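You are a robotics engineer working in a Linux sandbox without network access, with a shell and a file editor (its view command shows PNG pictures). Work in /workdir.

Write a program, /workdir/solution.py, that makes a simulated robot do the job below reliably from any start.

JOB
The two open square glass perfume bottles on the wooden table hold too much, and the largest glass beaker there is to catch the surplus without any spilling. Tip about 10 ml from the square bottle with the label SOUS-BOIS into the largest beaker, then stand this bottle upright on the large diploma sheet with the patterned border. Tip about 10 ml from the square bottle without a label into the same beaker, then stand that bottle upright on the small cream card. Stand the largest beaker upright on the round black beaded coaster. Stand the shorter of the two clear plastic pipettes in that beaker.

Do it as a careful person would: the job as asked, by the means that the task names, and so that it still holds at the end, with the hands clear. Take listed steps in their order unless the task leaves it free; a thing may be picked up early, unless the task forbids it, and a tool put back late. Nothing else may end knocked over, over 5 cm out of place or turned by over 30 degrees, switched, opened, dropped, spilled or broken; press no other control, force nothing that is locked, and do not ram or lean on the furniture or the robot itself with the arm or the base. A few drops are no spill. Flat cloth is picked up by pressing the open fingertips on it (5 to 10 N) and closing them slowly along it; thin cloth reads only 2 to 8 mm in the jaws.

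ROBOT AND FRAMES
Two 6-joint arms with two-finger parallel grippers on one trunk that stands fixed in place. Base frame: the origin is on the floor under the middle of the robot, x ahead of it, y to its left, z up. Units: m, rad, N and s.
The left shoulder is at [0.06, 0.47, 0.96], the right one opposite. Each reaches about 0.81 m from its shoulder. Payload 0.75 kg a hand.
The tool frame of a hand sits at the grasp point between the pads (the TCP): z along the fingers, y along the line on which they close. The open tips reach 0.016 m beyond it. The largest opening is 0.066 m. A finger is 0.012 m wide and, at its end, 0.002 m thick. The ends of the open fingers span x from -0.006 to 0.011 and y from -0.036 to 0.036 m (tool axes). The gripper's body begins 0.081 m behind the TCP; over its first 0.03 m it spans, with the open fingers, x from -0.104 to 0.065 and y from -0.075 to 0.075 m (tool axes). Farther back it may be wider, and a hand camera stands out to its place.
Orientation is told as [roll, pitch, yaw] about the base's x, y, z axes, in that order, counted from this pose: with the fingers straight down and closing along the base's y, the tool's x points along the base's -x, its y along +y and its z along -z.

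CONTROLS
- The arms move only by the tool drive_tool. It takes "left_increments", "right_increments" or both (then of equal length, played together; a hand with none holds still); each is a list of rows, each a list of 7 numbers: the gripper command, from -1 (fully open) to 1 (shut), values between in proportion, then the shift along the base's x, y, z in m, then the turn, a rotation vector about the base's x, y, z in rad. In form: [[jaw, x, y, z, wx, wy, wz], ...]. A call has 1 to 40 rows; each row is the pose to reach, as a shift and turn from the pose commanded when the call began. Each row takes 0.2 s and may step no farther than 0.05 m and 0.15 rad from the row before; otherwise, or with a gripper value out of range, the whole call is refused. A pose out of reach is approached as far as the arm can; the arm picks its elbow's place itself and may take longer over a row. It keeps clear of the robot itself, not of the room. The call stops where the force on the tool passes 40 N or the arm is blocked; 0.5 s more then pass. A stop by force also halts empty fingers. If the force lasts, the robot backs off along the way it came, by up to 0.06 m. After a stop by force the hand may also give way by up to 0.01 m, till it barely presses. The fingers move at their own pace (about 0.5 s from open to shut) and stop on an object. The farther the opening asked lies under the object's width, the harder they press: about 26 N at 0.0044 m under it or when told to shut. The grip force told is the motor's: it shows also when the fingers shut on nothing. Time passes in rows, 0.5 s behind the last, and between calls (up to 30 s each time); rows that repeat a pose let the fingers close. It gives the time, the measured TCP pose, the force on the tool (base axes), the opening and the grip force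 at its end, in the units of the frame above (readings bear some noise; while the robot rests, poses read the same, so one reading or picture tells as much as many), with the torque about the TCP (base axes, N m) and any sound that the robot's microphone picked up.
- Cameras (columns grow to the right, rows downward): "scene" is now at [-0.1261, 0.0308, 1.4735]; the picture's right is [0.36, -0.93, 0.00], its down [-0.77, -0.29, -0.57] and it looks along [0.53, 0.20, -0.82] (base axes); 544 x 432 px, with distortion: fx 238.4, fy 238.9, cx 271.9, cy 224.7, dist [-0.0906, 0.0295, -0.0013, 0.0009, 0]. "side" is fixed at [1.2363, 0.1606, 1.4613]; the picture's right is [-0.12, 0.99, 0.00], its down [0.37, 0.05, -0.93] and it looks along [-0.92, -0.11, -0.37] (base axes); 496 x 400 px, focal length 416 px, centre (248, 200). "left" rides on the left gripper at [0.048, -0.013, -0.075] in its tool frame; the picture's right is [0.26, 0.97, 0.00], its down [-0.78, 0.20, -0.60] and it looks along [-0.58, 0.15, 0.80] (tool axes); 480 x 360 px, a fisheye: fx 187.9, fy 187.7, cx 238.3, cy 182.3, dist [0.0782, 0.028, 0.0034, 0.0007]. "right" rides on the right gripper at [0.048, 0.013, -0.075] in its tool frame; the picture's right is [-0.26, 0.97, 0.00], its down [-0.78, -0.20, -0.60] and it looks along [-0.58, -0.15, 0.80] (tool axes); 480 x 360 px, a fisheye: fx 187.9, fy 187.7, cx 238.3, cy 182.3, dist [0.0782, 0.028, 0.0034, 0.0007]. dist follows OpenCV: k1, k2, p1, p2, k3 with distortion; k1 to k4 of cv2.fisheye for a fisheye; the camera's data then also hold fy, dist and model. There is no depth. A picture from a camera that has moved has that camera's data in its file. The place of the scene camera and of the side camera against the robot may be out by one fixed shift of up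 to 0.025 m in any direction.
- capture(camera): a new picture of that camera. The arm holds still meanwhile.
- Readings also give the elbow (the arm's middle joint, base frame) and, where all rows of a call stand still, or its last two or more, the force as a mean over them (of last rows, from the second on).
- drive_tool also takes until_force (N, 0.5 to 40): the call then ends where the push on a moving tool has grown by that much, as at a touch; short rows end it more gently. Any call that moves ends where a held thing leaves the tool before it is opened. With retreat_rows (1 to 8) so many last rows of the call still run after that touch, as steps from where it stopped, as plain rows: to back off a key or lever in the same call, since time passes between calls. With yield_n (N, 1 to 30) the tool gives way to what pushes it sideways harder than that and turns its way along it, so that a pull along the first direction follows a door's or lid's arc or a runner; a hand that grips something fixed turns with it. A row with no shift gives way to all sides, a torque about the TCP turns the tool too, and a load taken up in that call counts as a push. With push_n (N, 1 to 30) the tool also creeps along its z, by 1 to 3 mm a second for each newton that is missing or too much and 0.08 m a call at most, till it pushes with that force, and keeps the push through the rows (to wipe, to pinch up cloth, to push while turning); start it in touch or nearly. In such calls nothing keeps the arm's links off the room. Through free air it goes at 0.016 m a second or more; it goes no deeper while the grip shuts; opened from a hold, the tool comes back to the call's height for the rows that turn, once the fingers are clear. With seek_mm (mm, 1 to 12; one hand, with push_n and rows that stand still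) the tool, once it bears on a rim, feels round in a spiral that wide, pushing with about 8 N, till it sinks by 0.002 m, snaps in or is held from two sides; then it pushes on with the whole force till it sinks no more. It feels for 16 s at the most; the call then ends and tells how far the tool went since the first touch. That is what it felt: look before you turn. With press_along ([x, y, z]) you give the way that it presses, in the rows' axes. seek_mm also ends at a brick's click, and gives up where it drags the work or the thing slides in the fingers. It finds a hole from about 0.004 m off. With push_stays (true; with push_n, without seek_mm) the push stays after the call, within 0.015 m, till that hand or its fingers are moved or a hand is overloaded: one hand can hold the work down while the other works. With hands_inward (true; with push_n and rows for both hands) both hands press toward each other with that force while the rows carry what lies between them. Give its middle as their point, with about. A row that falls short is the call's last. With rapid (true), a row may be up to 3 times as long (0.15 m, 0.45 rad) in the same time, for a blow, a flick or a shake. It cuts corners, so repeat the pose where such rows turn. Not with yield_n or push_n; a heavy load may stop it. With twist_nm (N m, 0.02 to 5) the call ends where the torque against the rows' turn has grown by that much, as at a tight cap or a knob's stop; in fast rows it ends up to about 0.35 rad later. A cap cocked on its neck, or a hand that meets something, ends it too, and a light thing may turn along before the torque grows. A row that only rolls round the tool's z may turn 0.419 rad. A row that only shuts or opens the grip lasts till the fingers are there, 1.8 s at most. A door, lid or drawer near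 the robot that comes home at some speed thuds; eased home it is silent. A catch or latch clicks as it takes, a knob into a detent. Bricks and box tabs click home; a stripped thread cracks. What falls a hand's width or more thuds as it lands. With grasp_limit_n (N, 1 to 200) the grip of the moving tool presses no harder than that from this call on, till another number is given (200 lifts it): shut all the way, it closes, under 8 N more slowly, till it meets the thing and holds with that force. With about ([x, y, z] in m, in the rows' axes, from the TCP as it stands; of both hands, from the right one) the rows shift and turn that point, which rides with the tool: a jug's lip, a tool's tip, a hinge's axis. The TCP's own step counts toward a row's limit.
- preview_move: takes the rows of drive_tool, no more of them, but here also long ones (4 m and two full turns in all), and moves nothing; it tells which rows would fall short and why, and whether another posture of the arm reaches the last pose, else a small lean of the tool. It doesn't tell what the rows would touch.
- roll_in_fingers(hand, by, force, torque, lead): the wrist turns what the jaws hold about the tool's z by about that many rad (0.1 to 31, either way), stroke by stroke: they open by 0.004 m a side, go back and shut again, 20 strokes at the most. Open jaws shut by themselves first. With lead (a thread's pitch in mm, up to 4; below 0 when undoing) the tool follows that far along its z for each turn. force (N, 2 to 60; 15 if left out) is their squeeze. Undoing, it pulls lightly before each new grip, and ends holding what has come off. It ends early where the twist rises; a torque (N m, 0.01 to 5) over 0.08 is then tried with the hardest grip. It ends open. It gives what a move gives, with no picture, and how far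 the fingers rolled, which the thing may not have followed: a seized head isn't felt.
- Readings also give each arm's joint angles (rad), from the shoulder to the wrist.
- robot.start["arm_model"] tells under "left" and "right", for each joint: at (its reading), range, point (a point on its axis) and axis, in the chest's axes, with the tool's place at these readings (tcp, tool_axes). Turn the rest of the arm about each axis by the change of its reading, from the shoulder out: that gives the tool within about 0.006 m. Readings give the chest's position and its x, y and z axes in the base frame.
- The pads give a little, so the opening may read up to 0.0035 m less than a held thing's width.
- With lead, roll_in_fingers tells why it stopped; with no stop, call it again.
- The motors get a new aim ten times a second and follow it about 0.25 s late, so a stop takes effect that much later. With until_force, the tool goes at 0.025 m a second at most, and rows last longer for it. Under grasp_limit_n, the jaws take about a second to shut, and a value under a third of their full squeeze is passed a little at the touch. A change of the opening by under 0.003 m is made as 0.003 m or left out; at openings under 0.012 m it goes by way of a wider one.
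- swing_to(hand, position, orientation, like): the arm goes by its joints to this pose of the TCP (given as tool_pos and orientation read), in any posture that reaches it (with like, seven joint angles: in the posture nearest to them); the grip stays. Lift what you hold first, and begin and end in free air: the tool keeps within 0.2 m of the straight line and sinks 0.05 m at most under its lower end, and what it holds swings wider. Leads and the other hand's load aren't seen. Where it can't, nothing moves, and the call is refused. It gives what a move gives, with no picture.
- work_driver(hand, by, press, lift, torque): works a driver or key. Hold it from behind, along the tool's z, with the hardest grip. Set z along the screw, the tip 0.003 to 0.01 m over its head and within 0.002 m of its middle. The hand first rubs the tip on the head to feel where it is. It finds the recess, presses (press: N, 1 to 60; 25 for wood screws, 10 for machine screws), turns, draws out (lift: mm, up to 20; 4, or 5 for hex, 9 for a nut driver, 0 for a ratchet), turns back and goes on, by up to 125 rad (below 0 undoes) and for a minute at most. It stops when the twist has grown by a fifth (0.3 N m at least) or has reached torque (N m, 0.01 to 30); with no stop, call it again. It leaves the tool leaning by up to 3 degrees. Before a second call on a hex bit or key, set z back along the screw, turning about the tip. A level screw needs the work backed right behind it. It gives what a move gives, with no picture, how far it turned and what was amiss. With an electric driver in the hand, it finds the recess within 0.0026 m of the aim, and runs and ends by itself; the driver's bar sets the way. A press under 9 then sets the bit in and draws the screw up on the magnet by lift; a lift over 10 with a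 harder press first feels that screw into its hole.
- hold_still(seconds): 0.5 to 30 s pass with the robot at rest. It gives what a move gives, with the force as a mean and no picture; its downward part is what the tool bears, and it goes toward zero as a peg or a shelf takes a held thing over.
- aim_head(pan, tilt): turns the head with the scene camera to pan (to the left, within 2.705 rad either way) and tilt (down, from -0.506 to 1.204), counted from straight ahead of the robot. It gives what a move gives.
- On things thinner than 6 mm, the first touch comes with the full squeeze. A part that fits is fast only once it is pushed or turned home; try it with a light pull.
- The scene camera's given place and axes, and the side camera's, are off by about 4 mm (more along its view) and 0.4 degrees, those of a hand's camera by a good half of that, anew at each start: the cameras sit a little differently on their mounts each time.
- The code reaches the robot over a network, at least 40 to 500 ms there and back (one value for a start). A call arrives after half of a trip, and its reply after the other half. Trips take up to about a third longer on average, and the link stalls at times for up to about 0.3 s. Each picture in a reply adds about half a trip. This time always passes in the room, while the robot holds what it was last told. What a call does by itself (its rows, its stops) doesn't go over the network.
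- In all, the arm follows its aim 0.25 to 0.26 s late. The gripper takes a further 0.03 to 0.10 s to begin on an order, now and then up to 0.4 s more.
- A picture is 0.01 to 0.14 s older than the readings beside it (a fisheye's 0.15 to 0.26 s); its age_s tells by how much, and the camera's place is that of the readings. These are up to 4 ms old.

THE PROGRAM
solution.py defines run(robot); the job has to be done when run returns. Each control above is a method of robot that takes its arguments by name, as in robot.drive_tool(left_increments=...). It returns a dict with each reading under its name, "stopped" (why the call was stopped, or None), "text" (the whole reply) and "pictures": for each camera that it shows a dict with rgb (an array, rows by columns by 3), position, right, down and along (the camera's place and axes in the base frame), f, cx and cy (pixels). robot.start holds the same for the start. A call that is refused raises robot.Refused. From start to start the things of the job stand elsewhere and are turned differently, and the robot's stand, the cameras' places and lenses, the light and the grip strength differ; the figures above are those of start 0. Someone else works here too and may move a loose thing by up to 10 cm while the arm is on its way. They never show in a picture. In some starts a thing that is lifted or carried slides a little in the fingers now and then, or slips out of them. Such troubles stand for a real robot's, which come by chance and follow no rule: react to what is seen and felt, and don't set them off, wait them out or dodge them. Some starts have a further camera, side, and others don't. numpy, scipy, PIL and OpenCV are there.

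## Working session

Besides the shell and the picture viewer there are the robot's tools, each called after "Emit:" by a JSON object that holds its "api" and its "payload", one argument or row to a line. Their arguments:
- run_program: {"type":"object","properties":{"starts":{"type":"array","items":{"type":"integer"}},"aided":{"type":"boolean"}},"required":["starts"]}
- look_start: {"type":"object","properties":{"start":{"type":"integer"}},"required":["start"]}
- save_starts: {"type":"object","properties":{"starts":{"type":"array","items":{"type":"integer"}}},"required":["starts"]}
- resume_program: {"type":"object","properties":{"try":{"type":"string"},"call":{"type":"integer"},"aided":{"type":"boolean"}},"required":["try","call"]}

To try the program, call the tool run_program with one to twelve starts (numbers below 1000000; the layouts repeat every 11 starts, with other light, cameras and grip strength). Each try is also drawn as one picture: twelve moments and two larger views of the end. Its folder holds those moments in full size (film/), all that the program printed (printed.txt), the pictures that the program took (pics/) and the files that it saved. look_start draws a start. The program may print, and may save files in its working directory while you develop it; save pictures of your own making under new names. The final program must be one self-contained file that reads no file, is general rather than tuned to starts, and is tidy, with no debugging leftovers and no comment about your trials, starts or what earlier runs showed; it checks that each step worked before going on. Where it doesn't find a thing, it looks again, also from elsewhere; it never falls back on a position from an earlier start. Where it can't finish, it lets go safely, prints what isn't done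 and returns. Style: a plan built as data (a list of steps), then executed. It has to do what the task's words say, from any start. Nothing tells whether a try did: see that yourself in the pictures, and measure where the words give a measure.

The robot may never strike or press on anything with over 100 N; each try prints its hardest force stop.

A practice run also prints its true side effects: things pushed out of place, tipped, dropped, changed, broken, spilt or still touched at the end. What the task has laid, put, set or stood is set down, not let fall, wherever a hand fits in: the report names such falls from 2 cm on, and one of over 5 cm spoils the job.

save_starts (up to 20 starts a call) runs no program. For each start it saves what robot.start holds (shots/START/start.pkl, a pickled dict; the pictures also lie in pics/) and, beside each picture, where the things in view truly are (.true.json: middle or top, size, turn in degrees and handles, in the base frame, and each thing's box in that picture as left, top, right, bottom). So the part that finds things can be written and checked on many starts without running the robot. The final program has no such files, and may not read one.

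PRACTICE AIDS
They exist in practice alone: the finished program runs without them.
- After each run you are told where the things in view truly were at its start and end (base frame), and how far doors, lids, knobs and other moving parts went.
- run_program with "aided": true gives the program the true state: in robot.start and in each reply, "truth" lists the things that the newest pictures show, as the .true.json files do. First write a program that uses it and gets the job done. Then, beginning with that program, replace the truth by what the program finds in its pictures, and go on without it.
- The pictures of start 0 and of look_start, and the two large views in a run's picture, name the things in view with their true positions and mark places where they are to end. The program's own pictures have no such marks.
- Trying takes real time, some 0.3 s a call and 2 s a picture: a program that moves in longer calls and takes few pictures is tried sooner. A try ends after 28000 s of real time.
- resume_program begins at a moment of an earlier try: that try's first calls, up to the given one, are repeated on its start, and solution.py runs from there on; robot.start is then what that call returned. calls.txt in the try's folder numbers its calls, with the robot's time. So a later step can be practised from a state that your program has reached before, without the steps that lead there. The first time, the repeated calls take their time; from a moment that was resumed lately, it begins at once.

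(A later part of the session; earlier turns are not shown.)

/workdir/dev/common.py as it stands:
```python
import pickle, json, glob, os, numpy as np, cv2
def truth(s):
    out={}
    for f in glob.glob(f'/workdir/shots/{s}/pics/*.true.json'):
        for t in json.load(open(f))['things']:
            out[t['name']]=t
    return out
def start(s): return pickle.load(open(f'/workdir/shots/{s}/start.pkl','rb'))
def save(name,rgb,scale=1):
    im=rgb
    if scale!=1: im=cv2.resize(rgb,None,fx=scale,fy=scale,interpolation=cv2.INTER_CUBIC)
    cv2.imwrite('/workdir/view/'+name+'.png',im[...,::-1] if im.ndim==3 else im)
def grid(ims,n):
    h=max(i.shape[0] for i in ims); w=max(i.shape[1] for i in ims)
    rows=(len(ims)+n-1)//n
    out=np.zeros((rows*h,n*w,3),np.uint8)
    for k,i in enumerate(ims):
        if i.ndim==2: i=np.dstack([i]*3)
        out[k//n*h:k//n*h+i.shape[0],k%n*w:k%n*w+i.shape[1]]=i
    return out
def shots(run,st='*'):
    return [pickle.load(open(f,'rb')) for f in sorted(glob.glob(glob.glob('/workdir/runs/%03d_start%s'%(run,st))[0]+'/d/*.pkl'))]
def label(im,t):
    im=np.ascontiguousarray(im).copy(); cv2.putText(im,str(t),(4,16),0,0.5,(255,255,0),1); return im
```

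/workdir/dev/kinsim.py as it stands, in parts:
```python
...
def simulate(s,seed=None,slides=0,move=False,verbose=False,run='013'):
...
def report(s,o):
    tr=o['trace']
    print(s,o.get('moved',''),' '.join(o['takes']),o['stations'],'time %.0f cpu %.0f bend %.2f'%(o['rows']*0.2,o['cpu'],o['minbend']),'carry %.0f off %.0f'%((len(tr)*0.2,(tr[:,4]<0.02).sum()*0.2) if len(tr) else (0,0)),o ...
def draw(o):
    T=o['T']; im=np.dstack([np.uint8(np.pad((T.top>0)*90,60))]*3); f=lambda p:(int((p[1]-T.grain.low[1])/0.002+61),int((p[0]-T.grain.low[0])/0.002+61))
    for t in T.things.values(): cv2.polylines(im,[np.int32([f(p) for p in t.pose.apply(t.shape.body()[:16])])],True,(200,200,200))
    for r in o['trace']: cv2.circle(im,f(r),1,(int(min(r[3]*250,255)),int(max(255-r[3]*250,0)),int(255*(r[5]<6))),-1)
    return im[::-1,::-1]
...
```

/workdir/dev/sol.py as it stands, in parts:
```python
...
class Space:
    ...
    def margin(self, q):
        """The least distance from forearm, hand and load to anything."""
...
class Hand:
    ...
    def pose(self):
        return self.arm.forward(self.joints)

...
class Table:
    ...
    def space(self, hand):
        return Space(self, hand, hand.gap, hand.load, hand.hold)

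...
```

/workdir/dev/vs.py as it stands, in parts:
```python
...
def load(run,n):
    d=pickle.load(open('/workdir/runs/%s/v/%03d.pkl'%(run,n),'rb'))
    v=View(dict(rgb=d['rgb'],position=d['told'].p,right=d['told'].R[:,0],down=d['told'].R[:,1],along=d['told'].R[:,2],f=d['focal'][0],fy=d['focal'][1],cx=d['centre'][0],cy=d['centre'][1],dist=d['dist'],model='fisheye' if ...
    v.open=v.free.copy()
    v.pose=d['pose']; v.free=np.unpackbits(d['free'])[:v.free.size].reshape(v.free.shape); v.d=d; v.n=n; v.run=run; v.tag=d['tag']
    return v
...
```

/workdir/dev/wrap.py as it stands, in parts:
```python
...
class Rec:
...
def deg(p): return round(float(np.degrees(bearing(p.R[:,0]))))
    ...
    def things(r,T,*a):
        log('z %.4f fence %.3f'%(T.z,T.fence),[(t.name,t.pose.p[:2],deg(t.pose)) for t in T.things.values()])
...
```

View /workdir/runs/014_start17/film.png

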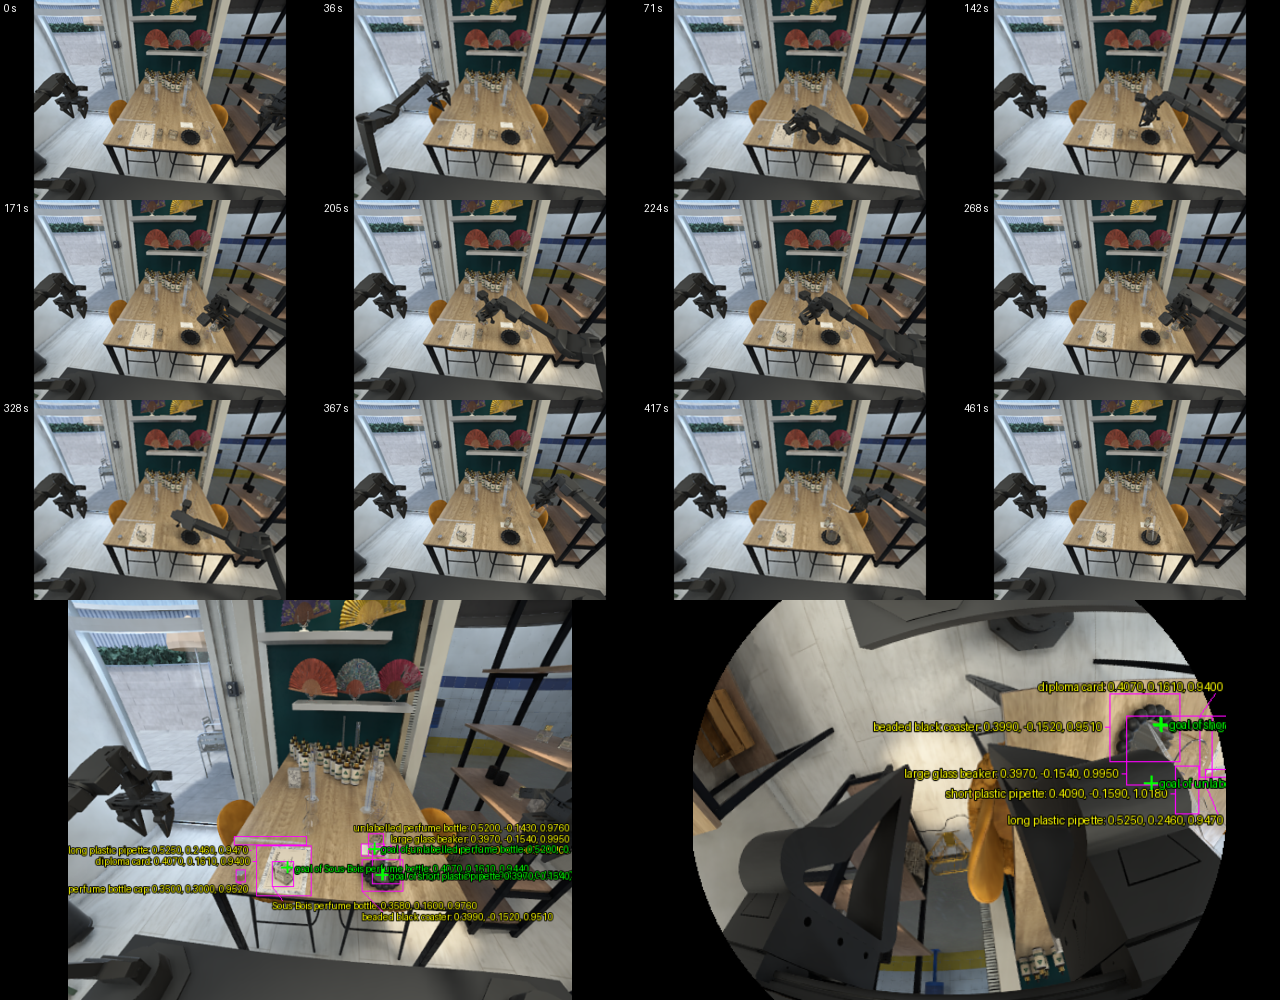

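```bash
cd /workdir/runs; for r in 013_start2 013_start8 013_start9 014_start13 014_start19 014_start20 014_start15; do echo "== $r"; grep -E 'held err|took|hold fit|reached|STOPPED' $r/log.txt | sed -E 's/look [0-9]+ (left|right) \[[^]]*\]//; s/ +/ /g' | cut -c1-130; done
```

```text
== 013_start2
[ 56 191 644] took with right pitch 55 gap 0.0336 [0. 0. 0.036]
[ 57 195 691] STOPPED stopped in row 9 (right hand): the held thing left the tool; the commanded pose is now the measured one cloc
== 013_start8
[ 49 166 588] took with left pitch 70 gap 0.0336 [-0.001 0. 0.038]
[ 53 188 659] held err [ 6. 3. -5.] tilt 43.3 true 42 yaw 135 true 136.0 gap 0.0334
[ 57 195 688] held err [ 7. 5. -6.] tilt 51.0 true 50 yaw 150 true 150.0 gap 0.0334
[ 59 197 697] held err [ 7. 5. -6.] tilt 55.1 true 54 yaw 149 true 150.0 gap 0.0334
[ 61 199 708] held err [ 9. 5. -7.] tilt 60.7 true 60 yaw 150 true 150.0 gap 0.0334
[ 61 199 710] hold fit 0.50 change [ 4.2 0.4 -4.7 -0. 0.9 0.7] ml [33.6 32.6 31.6]
== 013_start9
[ 48 174 568] took with left pitch 50 gap 0.0335 [-0.001 0. 0.038]
[ 50 178 591] held err [ 3. -1. -6.] tilt 12.7 true 11 yaw -15 true 165.0 gap 0.0335
[ 67 222 758] took with right pitch 70 gap 0.0335 [-0.001 0. 0.038]
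[ 69 229 785] held err [-0. -3. -4.] tilt 32.8 true 33 yaw -90 true 90.0 gap 0.0335
[ 73 235 812] held err [ 0. -2. -5.] tilt 50.9 true 51 yaw -90 true 89.0 gap 0.0335
[ 75 238 823] held err [ 0. -2. -5.] tilt 55.2 true 56 yaw -91 true 89.0 gap 0.0335
[ 77 240 834] held err [ 0. -1. -5.] tilt 60.9 true 61 yaw -90 true 89.0 gap 0.0335
[ 77 240 837] hold fit 0.50 change [ 3.5 0. -2.6 -0.2 1.4 -0.4] ml [29.9 30.1 29.4]
[ 88 266 917] held err [-1. -0. 1.] tilt 6.4 true 6 yaw -14 true 166.0 gap 0.0335
[ 106 302 1043] took with right pitch 70 gap 0.0335 [-0.001 0. 0.038]
[ 108 311 1073] held err [-0. -1. 0.] tilt 33.2 true 33 yaw -90 true 91.0 gap 0.0335
[ 111 317 1095] STOPPED stopped in row 3 (right hand): the force on the tool passed its limit at 40 N (the readings are from after
[ 115 323 1117] held err [ 0. -2. -5.] tilt 32.2 true 32 yaw -90 true 90.0 gap 0.0335
[ 119 339 1168] held err [ 2. 4. -8.] tilt 10.8 true 9 yaw 60 true -120.0 gap 0.0335
[ 121 347 1196] held err [ 3. -1. -9.] tilt 3.8 true 5 yaw -12 true 168.0 gap 0.0335
[ 123 353 1217] held err [ -3. 1. -10.] tilt 43.9 true 46 yaw -48 true 132.0 gap 0.0335
[ 125 359 1237] held err [ 0. -2. -10.] tilt 16.1 true 18 yaw -88 true 92.0 gap 0.0335
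[ 129 375 1289] held err [ 4. 7. -14.] tilt 9.5 true 9 yaw 59 true -121.0 gap 0.0334
[ 131 381 1316] held err [ 6. 0. -15.] tilt 2.9 true 3 yaw 3 true -177.0 gap 0.0334
[ 133 389 1344] held err [ 2. -3. -17.] tilt 17.1 true 17 yaw -76 true 104.0 gap 0.0334
[ 135 394 1360] held err [ 0. 5. -15.] tilt 43.9 true 44 yaw -90 true 89.0 gap 0.0334
== 014_start13
[ 57 202 637] took with right pitch 55 gap 0.0335 [0. 0. 0.038]
[ 60 212 675] held err [-7. -1. 0.] tilt 51.2 true 51 yaw 135 true 134.0 gap 0.0335
[ 62 214 685] held err [-7. -1. 0.] tilt 56.0 true 56 yaw 135 true 134.0 gap 0.0335
[ 64 217 696] held err [-7. -1. 1.] tilt 60.8 true 61 yaw 135 true 134.0 gap 0.0335
[ 64 217 697] hold fit 0.52 change [-0.1 1. 0.8 -0.4 0. 0.1] ml [32.1 31.6 31.9]
[ 68 231 821] reached 102.7
[ 72 240 878] held err [-6. -1. -0.] tilt 51.0 true 51 yaw 135 true 134.0 gap 0.0335
[ 74 242 890] held err [-5. -1. 0.] tilt 55.8 true 56 yaw 135 true 134.0 gap 0.0335
[ 76 245 904] held err [-6. -1. 0.] tilt 60.7 true 60 yaw 135 true 134.0 gap 0.0335
[ 76 245 904] hold fit 0.54 change [-0. -0. 0. -0.2 -0.1 0. ] ml [21.1 22. 21.4]
[ 79 258 958] held err [-1. -4. -0.] tilt 1.7 true 2 yaw 45 true 44.0 gap 0.0335
[ 103 318 1148] took with right pitch 50 gap 0.0336 [0.002 0. 0.04 ]
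[ 106 328 1190] held err [-6. -1. 1.] tilt 51.0 true 51 yaw 105 true -74.0 gap 0.0336
[ 108 330 1201] held err [-5. -1. 1.] tilt 55.7 true 56 yaw 106 true -73.0 gap 0.0336
[ 110 333 1221] held err [-5. -0. -0.] tilt 61.1 true 61 yaw 105 true -73.0 gap 0.0336
[ 110 333 1222] hold fit 0.51 change [-0.4 0.3 0.8 0.1 0.3 -0.1] ml [40.5 40.3 40.4]
[ 114 346 1365] reached 93.5
[ 118 354 1433] held err [-5. -1. 0.] tilt 50.8 true 50 yaw 104 true -74.0 gap 0.0336
[ 120 357 1446] held err [-5. -1. -1.] tilt 56.0 true 56 yaw 105 true -73.0 gap 0.0336
[ 122 360 1457] held err [-5. -1. -0.] tilt 60.8 true 60 yaw 105 true -73.0 gap 0.0336
[ 122 360 1457] hold fit 0.51 change [-0.1 0.1 0. 0.1 0.2 0.1] ml [30.4 30.1 30. ]
[ 125 377 1527] held err [-4. -3. 0.] tilt 3.9 true 3 yaw -60 true 120.0 gap 0.0335
[ 148 423 1707] took with right pitch 90 gap 0.0022 [-0.032 0.012 0.079]
[ 150 429 1734] held err [-9. -3. -1.] tilt 15.1 true 15 yaw -41 true -46.0 gap 0.0022
[ 174 480 1907] took with right pitch 65 gap 0.0115 [-0.057 0. 0.02 ]
[ 176 486 1933] held err [-4. -3. -1.] tilt 92.1 true 90 yaw 60 true -30.0 gap 0.0115
== 014_start19
[ 48 169 533] took with left pitch 60 gap 0.0334 [-0.002 0. 0.038]
[ 52 183 584] held err [ 4. 2. -2.] tilt 50.6 true 50 yaw 106 true 106.0 gap 0.0334
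[ 54 185 594] held err [ 4. 2. -2.] tilt 55.8 true 55 yaw 105 true 105.0 gap 0.0334
[ 56 188 606] held err [ 4. 2. -1.] tilt 61.2 true 60 yaw 105 true 106.0 gap 0.0334
[ 56 188 607] hold fit 0.49 change [-0.2 0.8 -1.3 -0.1 0. -0.2] ml [33. 32.7 32.3]
[ 60 202 749] reached 100.4
[ 64 211 827] held err [ 5. 3. -1.] tilt 50.8 true 50 yaw 105 true 105.0 gap 0.0334
[ 66 214 841] held err [ 4. 4. -1.] tilt 55.4 true 54 yaw 105 true 106.0 gap 0.0334
[ 68 216 852] held err [ 5. 3. -0.] tilt 60.8 true 60 yaw 105 true 106.0 gap 0.0334
[ 68 216 852] hold fit 0.55 change [ 0.6 0.3 -0.9 0.1 0.1 0.3] ml [23.7 23.6 23.5]
[ 71 232 907] held err [-6. 4. -6.] tilt 12.1 true 10 yaw -15 true -14.0 gap 0.0334
[ 91 275 1028] took with left pitch 60 gap 0.0336 [-0.001 0. 0.039]
[ 96 299 1104] held err [4. 5. 0.] tilt 50.0 true 50 yaw 105 true -75.0 gap 0.0336
[ 98 302 1114] held err [3. 5. 0.] tilt 55.9 true 56 yaw 105 true -75.0 gap 0.0336
[ 100 304 1125] held err [ 3. 5. -1.] tilt 61.2 true 61 yaw 105 true -76.0 gap 0.0336
[ 100 304 1126] hold fit 0.53 change [ 1.2 1.3 1.1 0.2 0.2 -0.2] ml [39.1 38.9 38.3]
[ 104 317 1266] reached 93.6
[ 108 326 1343] held err [ 5. 4. -8.] tilt 50.7 true 49 yaw 105 true -74.0 gap 0.0334
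[ 110 328 1355] held err [ 6. 4. -9.] tilt 55.3 true 53 yaw 105 true -74.0 gap 0.0334
[ 112 331 1368] held err [ 5. 3. -9.] tilt 61.2 true 59 yaw 105 true -74.0 gap 0.0334
[ 112 331 1369] hold fit 0.51 change [ 7.7 0. -5.4 0.2 -1. 0.4] ml [30.1 29.8 29.2]
[ 115 347 1433] held err [-1. 7. -2.] tilt 8.0 true 9 yaw -30 true 151.0 gap 0.0334
[ 139 394 1610] took with left pitch 60 gap 0.0065 [-0.017 0.03 0.081]
[ 141 401 1647] held err [3. 5. 2.] tilt 3.0 true 4 yaw -165 true -168.0 gap 0.0065
[ 168 469 1892] took with right pitch 55 gap 0.0114 [-0.056 0. 0.019]
[ 170 472 1911] held err [ 5. 8. -1.] tilt 90.4 true 88 yaw 30 true -59.0 gap 0.0114
== 014_start20
[ 48 159 525] took with left pitch 60 gap 0.0336 [0. 0. 0.04]
[ 52 175 584] held err [ 5. -8. -5.] tilt 50.1 true 45 yaw 106 true -75.0 gap 0.0336
[ 54 177 593] held err [ 5. -8. -5.] tilt 56.0 true 51 yaw 105 true -76.0 gap 0.0336
[ 56 179 602] held err [ 5. -8. -4.] tilt 61.3 true 56 yaw 105 true -75.0 gap 0.0336
[ 56 179 603] hold fit 0.60 change [ 0.1 0.5 -9.8 -0.3 -4.3 0.1] ml [33.4 32.6 32.2]
[ 60 192 739] reached 99.7
[ 64 200 800] held err [ 4. -1. 1.] tilt 50.9 true 50 yaw 105 true -76.0 gap 0.0336
[ 66 202 809] held err [ 3. -1. 1.] tilt 55.3 true 54 yaw 105 true -75.0 gap 0.0336
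[ 68 204 823] held err [ 3. -0. -0.] tilt 60.9 true 60 yaw 105 true -76.0 gap 0.0336
[ 68 204 823] hold fit 0.60 change [-0.1 -0.1 -0.1 0.1 -0. 0.1] ml [24.2 23.7 23.2]
[ 71 218 882] held err [ 6. -2. 0.] tilt 8.3 true 7 yaw -15 true 164.0 gap 0.0336
[ 92 256 1019] took with left pitch 60 gap 0.0336 [-0.001 0. 0.039]
[ 96 276 1094] held err [ 3. -1. 1.] tilt 50.3 true 50 yaw 105 true -75.0 gap 0.0336
[ 98 278 1104] held err [ 3. -1. 1.] tilt 55.9 true 56 yaw 105 true -75.0 gap 0.0336
[ 100 280 1113] held err [ 3. -1. 2.] tilt 60.9 true 61 yaw 104 true -76.0 gap 0.0336
[ 100 280 1113] hold fit 0.53 change [-1.3 0.5 0.3 0. 0.2 0. ] ml [39.1 38.8 38.8]
[ 104 291 1249] reached 94.0
[ 108 299 1324] held err [ 3. -0. 0.] tilt 51.0 true 51 yaw 105 true -76.0 gap 0.0336
[ 110 301 1333] held err [ 4. -1. -1.] tilt 54.8 true 55 yaw 105 true -75.0 gap 0.0336
[ 112 302 1344] held err [ 4. -1. -0.] tilt 61.1 true 61 yaw 106 true -74.0 gap 0.0336
[ 112 302 1345] hold fit 0.52 change [ 0.1 -0. -0. 0. 0.2 0.1] ml [29.4 29. 28.8]
[ 115 318 1406] held err [ 4. -2. -1.] tilt 6.5 true 7 yaw -30 true 149.0 gap 0.0336
[ 137 354 1547] took with left pitch 60 gap 0.0053 [-0.035 0.001 0.081]
[ 139 360 1578] held err [ 8. -1. 1.] tilt 3.5 true 2 yaw 135 true -151.0 gap 0.0053
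[ 164 409 1755] took with right pitch 55 gap 0.0115 [-0.057 0. 0.019]
[ 166 415 1779] held err [ 2. -2. -0.] tilt 100.8 true 99 yaw 60 true -34.0 gap 0.0115
== 014_start15
[ 50 169 582] took with left pitch 60 gap 0.0337 [0.001 0. 0.038]
[ 55 198 687] held err [-1. -2. 1.] tilt 50.3 true 49 yaw 149 true 152.0 gap 0.0337
[ 57 200 696] held err [-0. -1. 1.] tilt 55.6 true 54 yaw 150 true 153.0 gap 0.0337
[ 59 202 705] held err [-0. -1. 2.] tilt 61.1 true 60 yaw 150 true 154.0 gap 0.0337
[ 59 202 706] hold fit 0.54 change [-2.1 -0.8 0.7 -0.2 0.2 1.1] ml [33.3 33.1 32.7]
[ 63 214 829] reached 99.7
[ 67 222 906] held err [-2. -2. -1.] tilt 51.0 true 50 yaw 151 true 151.0 gap 0.0337
[ 69 224 915] held err [-1. -2. -2.] tilt 54.8 true 53 yaw 149 true 150.0 gap 0.0337
[ 71 226 928] held err [-2. -1. -1.] tilt 61.0 true 60 yaw 150 true 152.0 gap 0.0337
[ 71 226 928] hold fit 0.58 change [-0.3 0.2 0.2 -0.3 -0. 0.7] ml [25.4 25.6 25. ]
[ 75 238 988] reached 101.2
[ 79 246 1067] held err [-1. -1. -2.] tilt 51.0 true 50 yaw 150 true 149.0 gap 0.0337
[ 81 248 1077] held err [-2. -2. -1.] tilt 55.2 true 54 yaw 150 true 150.0 gap 0.0337
[ 83 250 1087] held err [-1. -1. -2.] tilt 60.7 true 59 yaw 150 true 150.0 gap 0.0337
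[ 83 250 1088] hold fit 0.57 change [ 0. 0.2 -0.1 -0.3 -0. 0.3] ml [24.4 24.8 24.2]
[ 86 268 1156] held err [ 9. -6. -4.] tilt 14.1 true 14 yaw -27 true -29.0 gap 0.0337
[ 107 304 1296] took with left pitch 60 gap 0.0337 [0.001 0. 0.039]
[ 111 323 1374] held err [-1. -2. -0.] tilt 50.4 true 51 yaw 106 true -74.0 gap 0.0337
[ 113 325 1384] held err [-0. -2. -0.] tilt 55.7 true 56 yaw 105 true -76.0 gap 0.0337
[ 115 327 1396] held err [-1. -2. 0.] tilt 61.1 true 61 yaw 105 true -75.0 gap 0.0337
[ 115 327 1396] hold fit 0.51 change [-1.5 -0.4 0.1 0.3 0.2 -0. ] ml [34.4 34.4 34. ]
[ 119 339 1517] reached 98.1
[ 123 347 1584] held err [-1. -1. -1.] tilt 51.0 true 51 yaw 105 true -76.0 gap 0.0337
[ 125 349 1594] held err [-1. -2. -2.] tilt 54.8 true 55 yaw 106 true -75.0 gap 0.0337
[ 127 350 1604] held err [-1. -2. -2.] tilt 60.9 true 61 yaw 105 true -75.0 gap 0.0337
[ 127 350 1605] hold fit 0.52 change [ 0. 0. -0. 0.1 0.2 -0.1] ml [24.6 24.7 24.5]
[ 130 364 1671] held err [ 4. -6. -4.] tilt 6.5 true 6 yaw -15 true 164.0 gap 0.0337
[ 152 400 1833] took with left pitch 60 gap 0.0048 [-0.018 0.029 0.081]
[ 154 405 1854] held err [-5. 1. 1.] tilt 3.0 true 5 yaw -44 true -40.0 gap 0.0048
[ 186 478 2112] took with left pitch 55 gap 0.0115 [-0.056 0. 0.017]
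[ 188 485 2137] held err [ 2. -3. -3.] tilt 82.1 true 81 yaw 45 true -43.0 gap 0.0115
```

```bash
cd /workdir/runs; for s in 11 15; do grep -B7 -A9 '  find' 014_start$s/log.txt | cut -c1-200; done; grep -h presence 014_start*/log.txt | sed -E "s/.*presence \[(.*)\] fit (.*) share (.*) off.*/\1|\2|\3/" | awk -F'|' '$3>=0.6{a[$1]=a[$1]" "$2} END{for(k in a){n=split(a[k],v," "); asort(v); printf "%s n=%d:",k,n; for(i=1;i<=8;i++) printf " %s",v[i]; print " med",v[int(n/2)]}}'; head -c 600 014_start17/calls.txt
```

```text
[ 164   415 1830]      slide left  [ 1.7 -1.1 -8.8] [0.4 0.3 0.4] F [-1.  2. -7.]
[ 164   415 1830]      took with left pitch 55 gap 0.0116 [-0.057  0.     0.018]
[ 164   415 1830]    set_down left
[ 166   420 1850]      look 34 left [0.288 0.227 1.117] held err [ 3. -4. -2.] tilt 81.9 true 80 yaw 44 true -42.0 gap 0.0116
[ 167   420 1853]      presence ['coaster'] fit 0.77 share 1.00 off [-1. -5.]
[ 167   420 1853]      presence ['beaker'] fit 0.51 share 1.00 off [-3. -8.]
[ 167   420 1854]      presence ['plain bottle'] fit 0.14 share 1.00 off [-2. -8.]
[ 167   420 1854]      find plain bottle
[ 169   424 1868]        look 36 left [0.37  0.178 1.11 ] held err [ 2. -3. -3.] tilt 87.4 true 86 yaw 60 true -29.0 gap 0.0116
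[ 171   426 1879]        look 37 left [0.408 0.248 1.118] held err [ 2. -5. -3.] tilt 74.0 true 72 yaw 46 true -38.0 gap 0.0116
[ 173   430 1893]        look 38 left [0.439 0.314 1.173] held err [ 3. -7. -3.] tilt 73.9 true 72 yaw 15 true -69.0 gap 0.0116
[ 175   433 1905]        look 39 left [0.424 0.331 1.154] held err [ 3. -8. -3.] tilt 87.8 true 86 yaw 0 true -89.0 gap 0.0116
[ 176   433 1908]        z 0.9415 fence 0.597 [('diploma', array([0.405, 0.467]), 2), ('card', array([0.521, 0.167]), 91), ('coaster', array([0.395, 0.175]), -2), ('long pipette', array([0.521, 0.543]
[ 179   449 1962]      slide left True [ 0.   2.9 -3.9] [0.3 0.4 0.6] F [11. -8.  5.]
[ 180   450 1965]      slide left True [ 0.2  2.4 -3.7] [0.4 0.3 0.7] F [10. -6.  7.]
[ 181   452 1970]      slide left True [-0.   2.7 -5.2] [0.5 0.3 0.8] F [ 8. -4.  7.]
[ 182   453 1976]      slide left True [ 0.5  0.9 -3. ] [-0.1  0.1  0.6] F [10. -6. 10.]
[ 166   424 1927]  STEP Step(action='insert', thing='short pipette', target='beaker', millilitres=0)
[ 166   424 1927]  insert
[ 166   424 1927]    take short pipette
[ 168   427 1939]      look 36 left [0.399 0.034 1.084] 
[ 169   427 1942]      presence ['short pipette'] fit 0.89 share 1.00 off [-3. -5.]
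[ 169   427 1943]      presence ['beaker'] fit 0.39 share 0.99 off [-0. -7.]
[ 169   427 1943]      presence ['plain bottle'] fit 0.09 share 0.65 off [-0. -7.]
[ 169   427 1943]      find plain bottle
[ 171   435 1967]        look 38 left [0.486 0.264 1.182] 
[ 173   442 1992]        look 39 left [0.432 0.232 1.113] 
[ 175   450 2021]        look 40 left [0.415 0.15  1.184] 
[ 177   453 2033]        look 41 left [0.395 0.222 1.092] 
[ 178   453 2037]        z 0.9425 fence 0.592 [('diploma', array([0.402, 0.467]), 3), ('card', array([0.522, 0.166]), 91), ('coaster', array([0.401, 0.154]), 2), ('long pipette', array([0.52 , 0.538])
[ 182   470 2084]      slide left False [ 0.5 -0.5 -0. ] [-0.2 -0.2 -0. ] F [-7. 17. -4.]
[ 183   472 2091]      slide left  [-3.3  1.7  0.1] [0.7 0.4 0.4] F [-10.  19.   2.]
[ 184   473 2095]      slide left True [ 1.2 -0.2 -0.3] [-0.   0.1 -0.1] F [-10.  19.   0.]
[ 186   478 2112]      slide left  [  3.3  -0.7 -10.4] [ 0.3  0.3 -0.4] F [ 1.  0. -8.]
 n=17: 0.26 0.32 0.32 0.33 0.33 0.34 0.36 0.39 med 0.39
'labelled bottle' n=35: 0.22 0.26 0.30 0.33 0.33 0.38 0.42 0.45 med 0.56
'short pipette' n=65: 0.57 0.59 0.61 0.61 0.61 0.63 0.64 0.64 med 0.78
'coaster' n=107: 0.64 0.64 0.67 0.70 0.70 0.70 0.71 0.71 med 0.80
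'beaker' n=99: 0.32 0.33 0.34 0.36 0.37 0.37 0.37 0.38 med 0.48
'plain bottle' n=123: 0.09 0.14 0.23 0.24 0.27 0.28 0.30 0.30 med 0.48
'card' n=42: 0.67 0.69 0.71 0.71 0.72 0.72 0.73 0.73 med 0.89
'long pipette' n=38: 0.45 0.51 0.55 0.56 0.57 0.58 0.58 0.58 med 0.64
'diploma' n=37: 0.74 0.77 0.77 0.78 0.78 0.80 0.80 0.80 med 0.85
1 15.1 s drive_tool
2 15.1 s capture
3 19.0 s drive_tool
4 19.0 s capture
5 23.9 s drive_tool
6 23.9 s capture
7 26.6 s drive_tool
8 26.7 s capture
9 30.1 s drive_tool
10 30.1 s capture
11 33.0 s drive_tool
12 33.1 s capture
13 36.2 s drive_tool
14 36.2 s capture
15 41.1 s drive_tool
16 41.1 s capture
17 45.0 s drive_tool
18 45.1 s capture
19 53.9 s drive_tool
20 56.2 s drive_tool
21 65.0 s drive_tool
22 66.5 s drive_tool
23 66.6 s capture
24 70.6 s drive_tool
25 70.7 s capture
26 74.9 s drive_tool
27 75.0 s capture
28 82.0 s drive_tool
29 82.1 s capture
30 84.8 s drive_tool
31 84.8 s capture
```

```bash
cd /workdir/dev; cat > t_k2.py <<'EOF'
from kinsim import *
ims=[]
for seed,s in (0,1),(1,1),(6,2),(6,5),(8,10):
    o=simulate(s,seed*100+s,slides=0.3*(seed%2),move=True); report(s,o); ims.append(label(cv2.resize(np.ascontiguousarray(draw(o)),None,fx=1,fy=1),'%d %d'%(seed,s)))
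    T=o['T']; print([(t.name,np.round(t.pose.p[:2],3),deg(t.pose)) for t in T.things.values()]); 
    for h in T.hands: print(h.side,h.pose.p,h.joints,T.space(h).margin(h.joints),h.load and h.load.name)
save('k2',grid(ims,3))
EOF
export OMP_NUM_THREADS=1 OPENBLAS_NUM_THREADS=1; python t_k2.py
```

```text
1 ('labelled bottle', array([0.36 , 0.031]))  [] time 7 cpu 0 bend 9.00 carry 0 off 0 no hand can take the labelled bottle. no hand can take the labelled bottle. no hand can take the labelled bottle. no hand can take the labelled bottle. FAILED 2 
[('diploma', array([0.355, 0.212]), 2), ('card', array([ 0.47 , -0.089]), 90), ('coaster', array([ 0.351, -0.1  ]), -4), ('long pipette', array([0.471, 0.291]), -88), ('short pipette', array([ 0.394, -0.248]), 0), ('beaker', array([ 0.379, -0.201]), -89), ('labelled bottle', array([0.36 , 0.031]), 150), ('plain bottle', array([0.352, 0.098]), 155)]
left [0.297 0.468 1.16 ] [ 0.037 -0.349  1.59  -0.058  1.905  0.026] 0.09906924664902707 None
right [ 0.304 -0.471  1.159] [ 0.02  -0.335  1.582 -0.032  1.887 -0.015] 0.10507196185195096 None
1 ('labelled bottle', array([0.333, 0.048]))  [] time 7 cpu 0 bend 9.00 carry 0 off 0 no hand can take the labelled bottle. no hand can take the labelled bottle. no hand can take the labelled bottle. no hand can take the labelled bottle. FAILED 2 
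[('diploma', array([0.355, 0.212]), 2), ('card', array([ 0.47 , -0.089]), 90), ('coaster', array([ 0.351, -0.1  ]), -4), ('long pipette', array([0.471, 0.291]), -88), ('short pipette', array([ 0.394, -0.248]), 0), ('beaker', array([ 0.379, -0.201]), -89), ('labelled bottle', array([0.333, 0.048]), 120), ('plain bottle', array([0.352, 0.098]), 155)]
left [0.297 0.468 1.16 ] [ 0.037 -0.349  1.59  -0.058  1.905  0.026] 0.09906924664902707 None
right [ 0.304 -0.471  1.159] [ 0.02  -0.335  1.582 -0.032  1.887 -0.015] 0.10507196185195096 None
2 ('card', array([ 0.565, -0.303])) l:R55 p:R45 ['e1.0/b35', 'e1.0/b35'] time 191 cpu 16 bend 0.75 carry 118 off 0 there is no way for the right arm. there is no way for the right arm. there is no way for the right arm. there is no way for the right arm. FAILED 5 
[('diploma', array([0.454, 0.068]), 2), ('card', array([ 0.565, -0.303]), 73), ('coaster', array([ 0.453, -0.245]), 2), ('long pipette', array([0.571, 0.159]), -88), ('short pipette', array([ 0.496, -0.394]), 0), ('beaker', array([ 0.481, -0.347]), 87), ('labelled bottle', array([0.407, 0.048]), 47), ('plain bottle', array([ 0.387, -0.093]), 0)]
left [0.297 0.477 1.161] [-0.014 -0.337  1.576  0.055  1.92   0.022] 0.10055142512137803 None
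right [ 0.307 -0.469  1.159] [ 0.03  -0.331  1.577 -0.035  1.873  0.036] 0.10757052795816653 None
5 ('coaster', array([0.371, 0.08 ])) l:L70 p:L70 b:L60 ['e0.4/b35', 'e0.4/b35'] time 226 cpu 6 bend 0.51 carry 140 off 16 no hand can take the short pipette. no hand can take the short pipette. no hand can take the short pipette. no hand can take the short pipette. FAILED 7 
[('diploma', array([0.407, 0.46 ]), 1), ('card', array([0.519, 0.158]), 90), ('coaster', array([0.371, 0.08 ]), 22), ('long pipette', array([0.525, 0.531]), -89), ('short pipette', array([ 0.44, -0.  ]), -1), ('beaker', array([0.371, 0.08 ]), 22), ('labelled bottle', array([0.407, 0.46 ]), 1), ('plain bottle', array([0.519, 0.158]), -75)]
left [0.299 0.466 1.159] [ 0.011 -0.339  1.584 -0.035  1.905 -0.004] 0.10209167460296466 None
right [ 0.297 -0.469  1.157] [-0.011 -0.374  1.62   0.017  1.864 -0.01 ] 0.09635856440902753 None
10 ('plain bottle', array([0.338, 0.288]))  [] time 3 cpu 0 bend 9.00 carry 0 off 0 no hand can take the labelled bottle. no hand can take the labelled bottle. no hand can take the labelled bottle. no hand can take the labelled bottle. FAILED 2 
[('diploma', array([0.362, 0.412]), 1), ('card', array([0.474, 0.11 ]), 90), ('coaster', array([0.354, 0.1  ]), 1), ('long pipette', array([0.48 , 0.491]), -89), ('short pipette', array([ 0.394, -0.049]), -1), ('beaker', array([ 0.381, -0.002]), -90), ('labelled bottle', array([0.287, 0.262]), 99), ('plain bottle', array([0.338, 0.288]), 61)]
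left [0.306 0.472 1.159] [-0.012 -0.337  1.583  0.028  1.873  0.001] 0.10642294237903656 None
right [ 0.301 -0.476  1.153] [ 0.019 -0.375  1.635 -0.056  1.832  0.012] 0.09967428384526845 None
```

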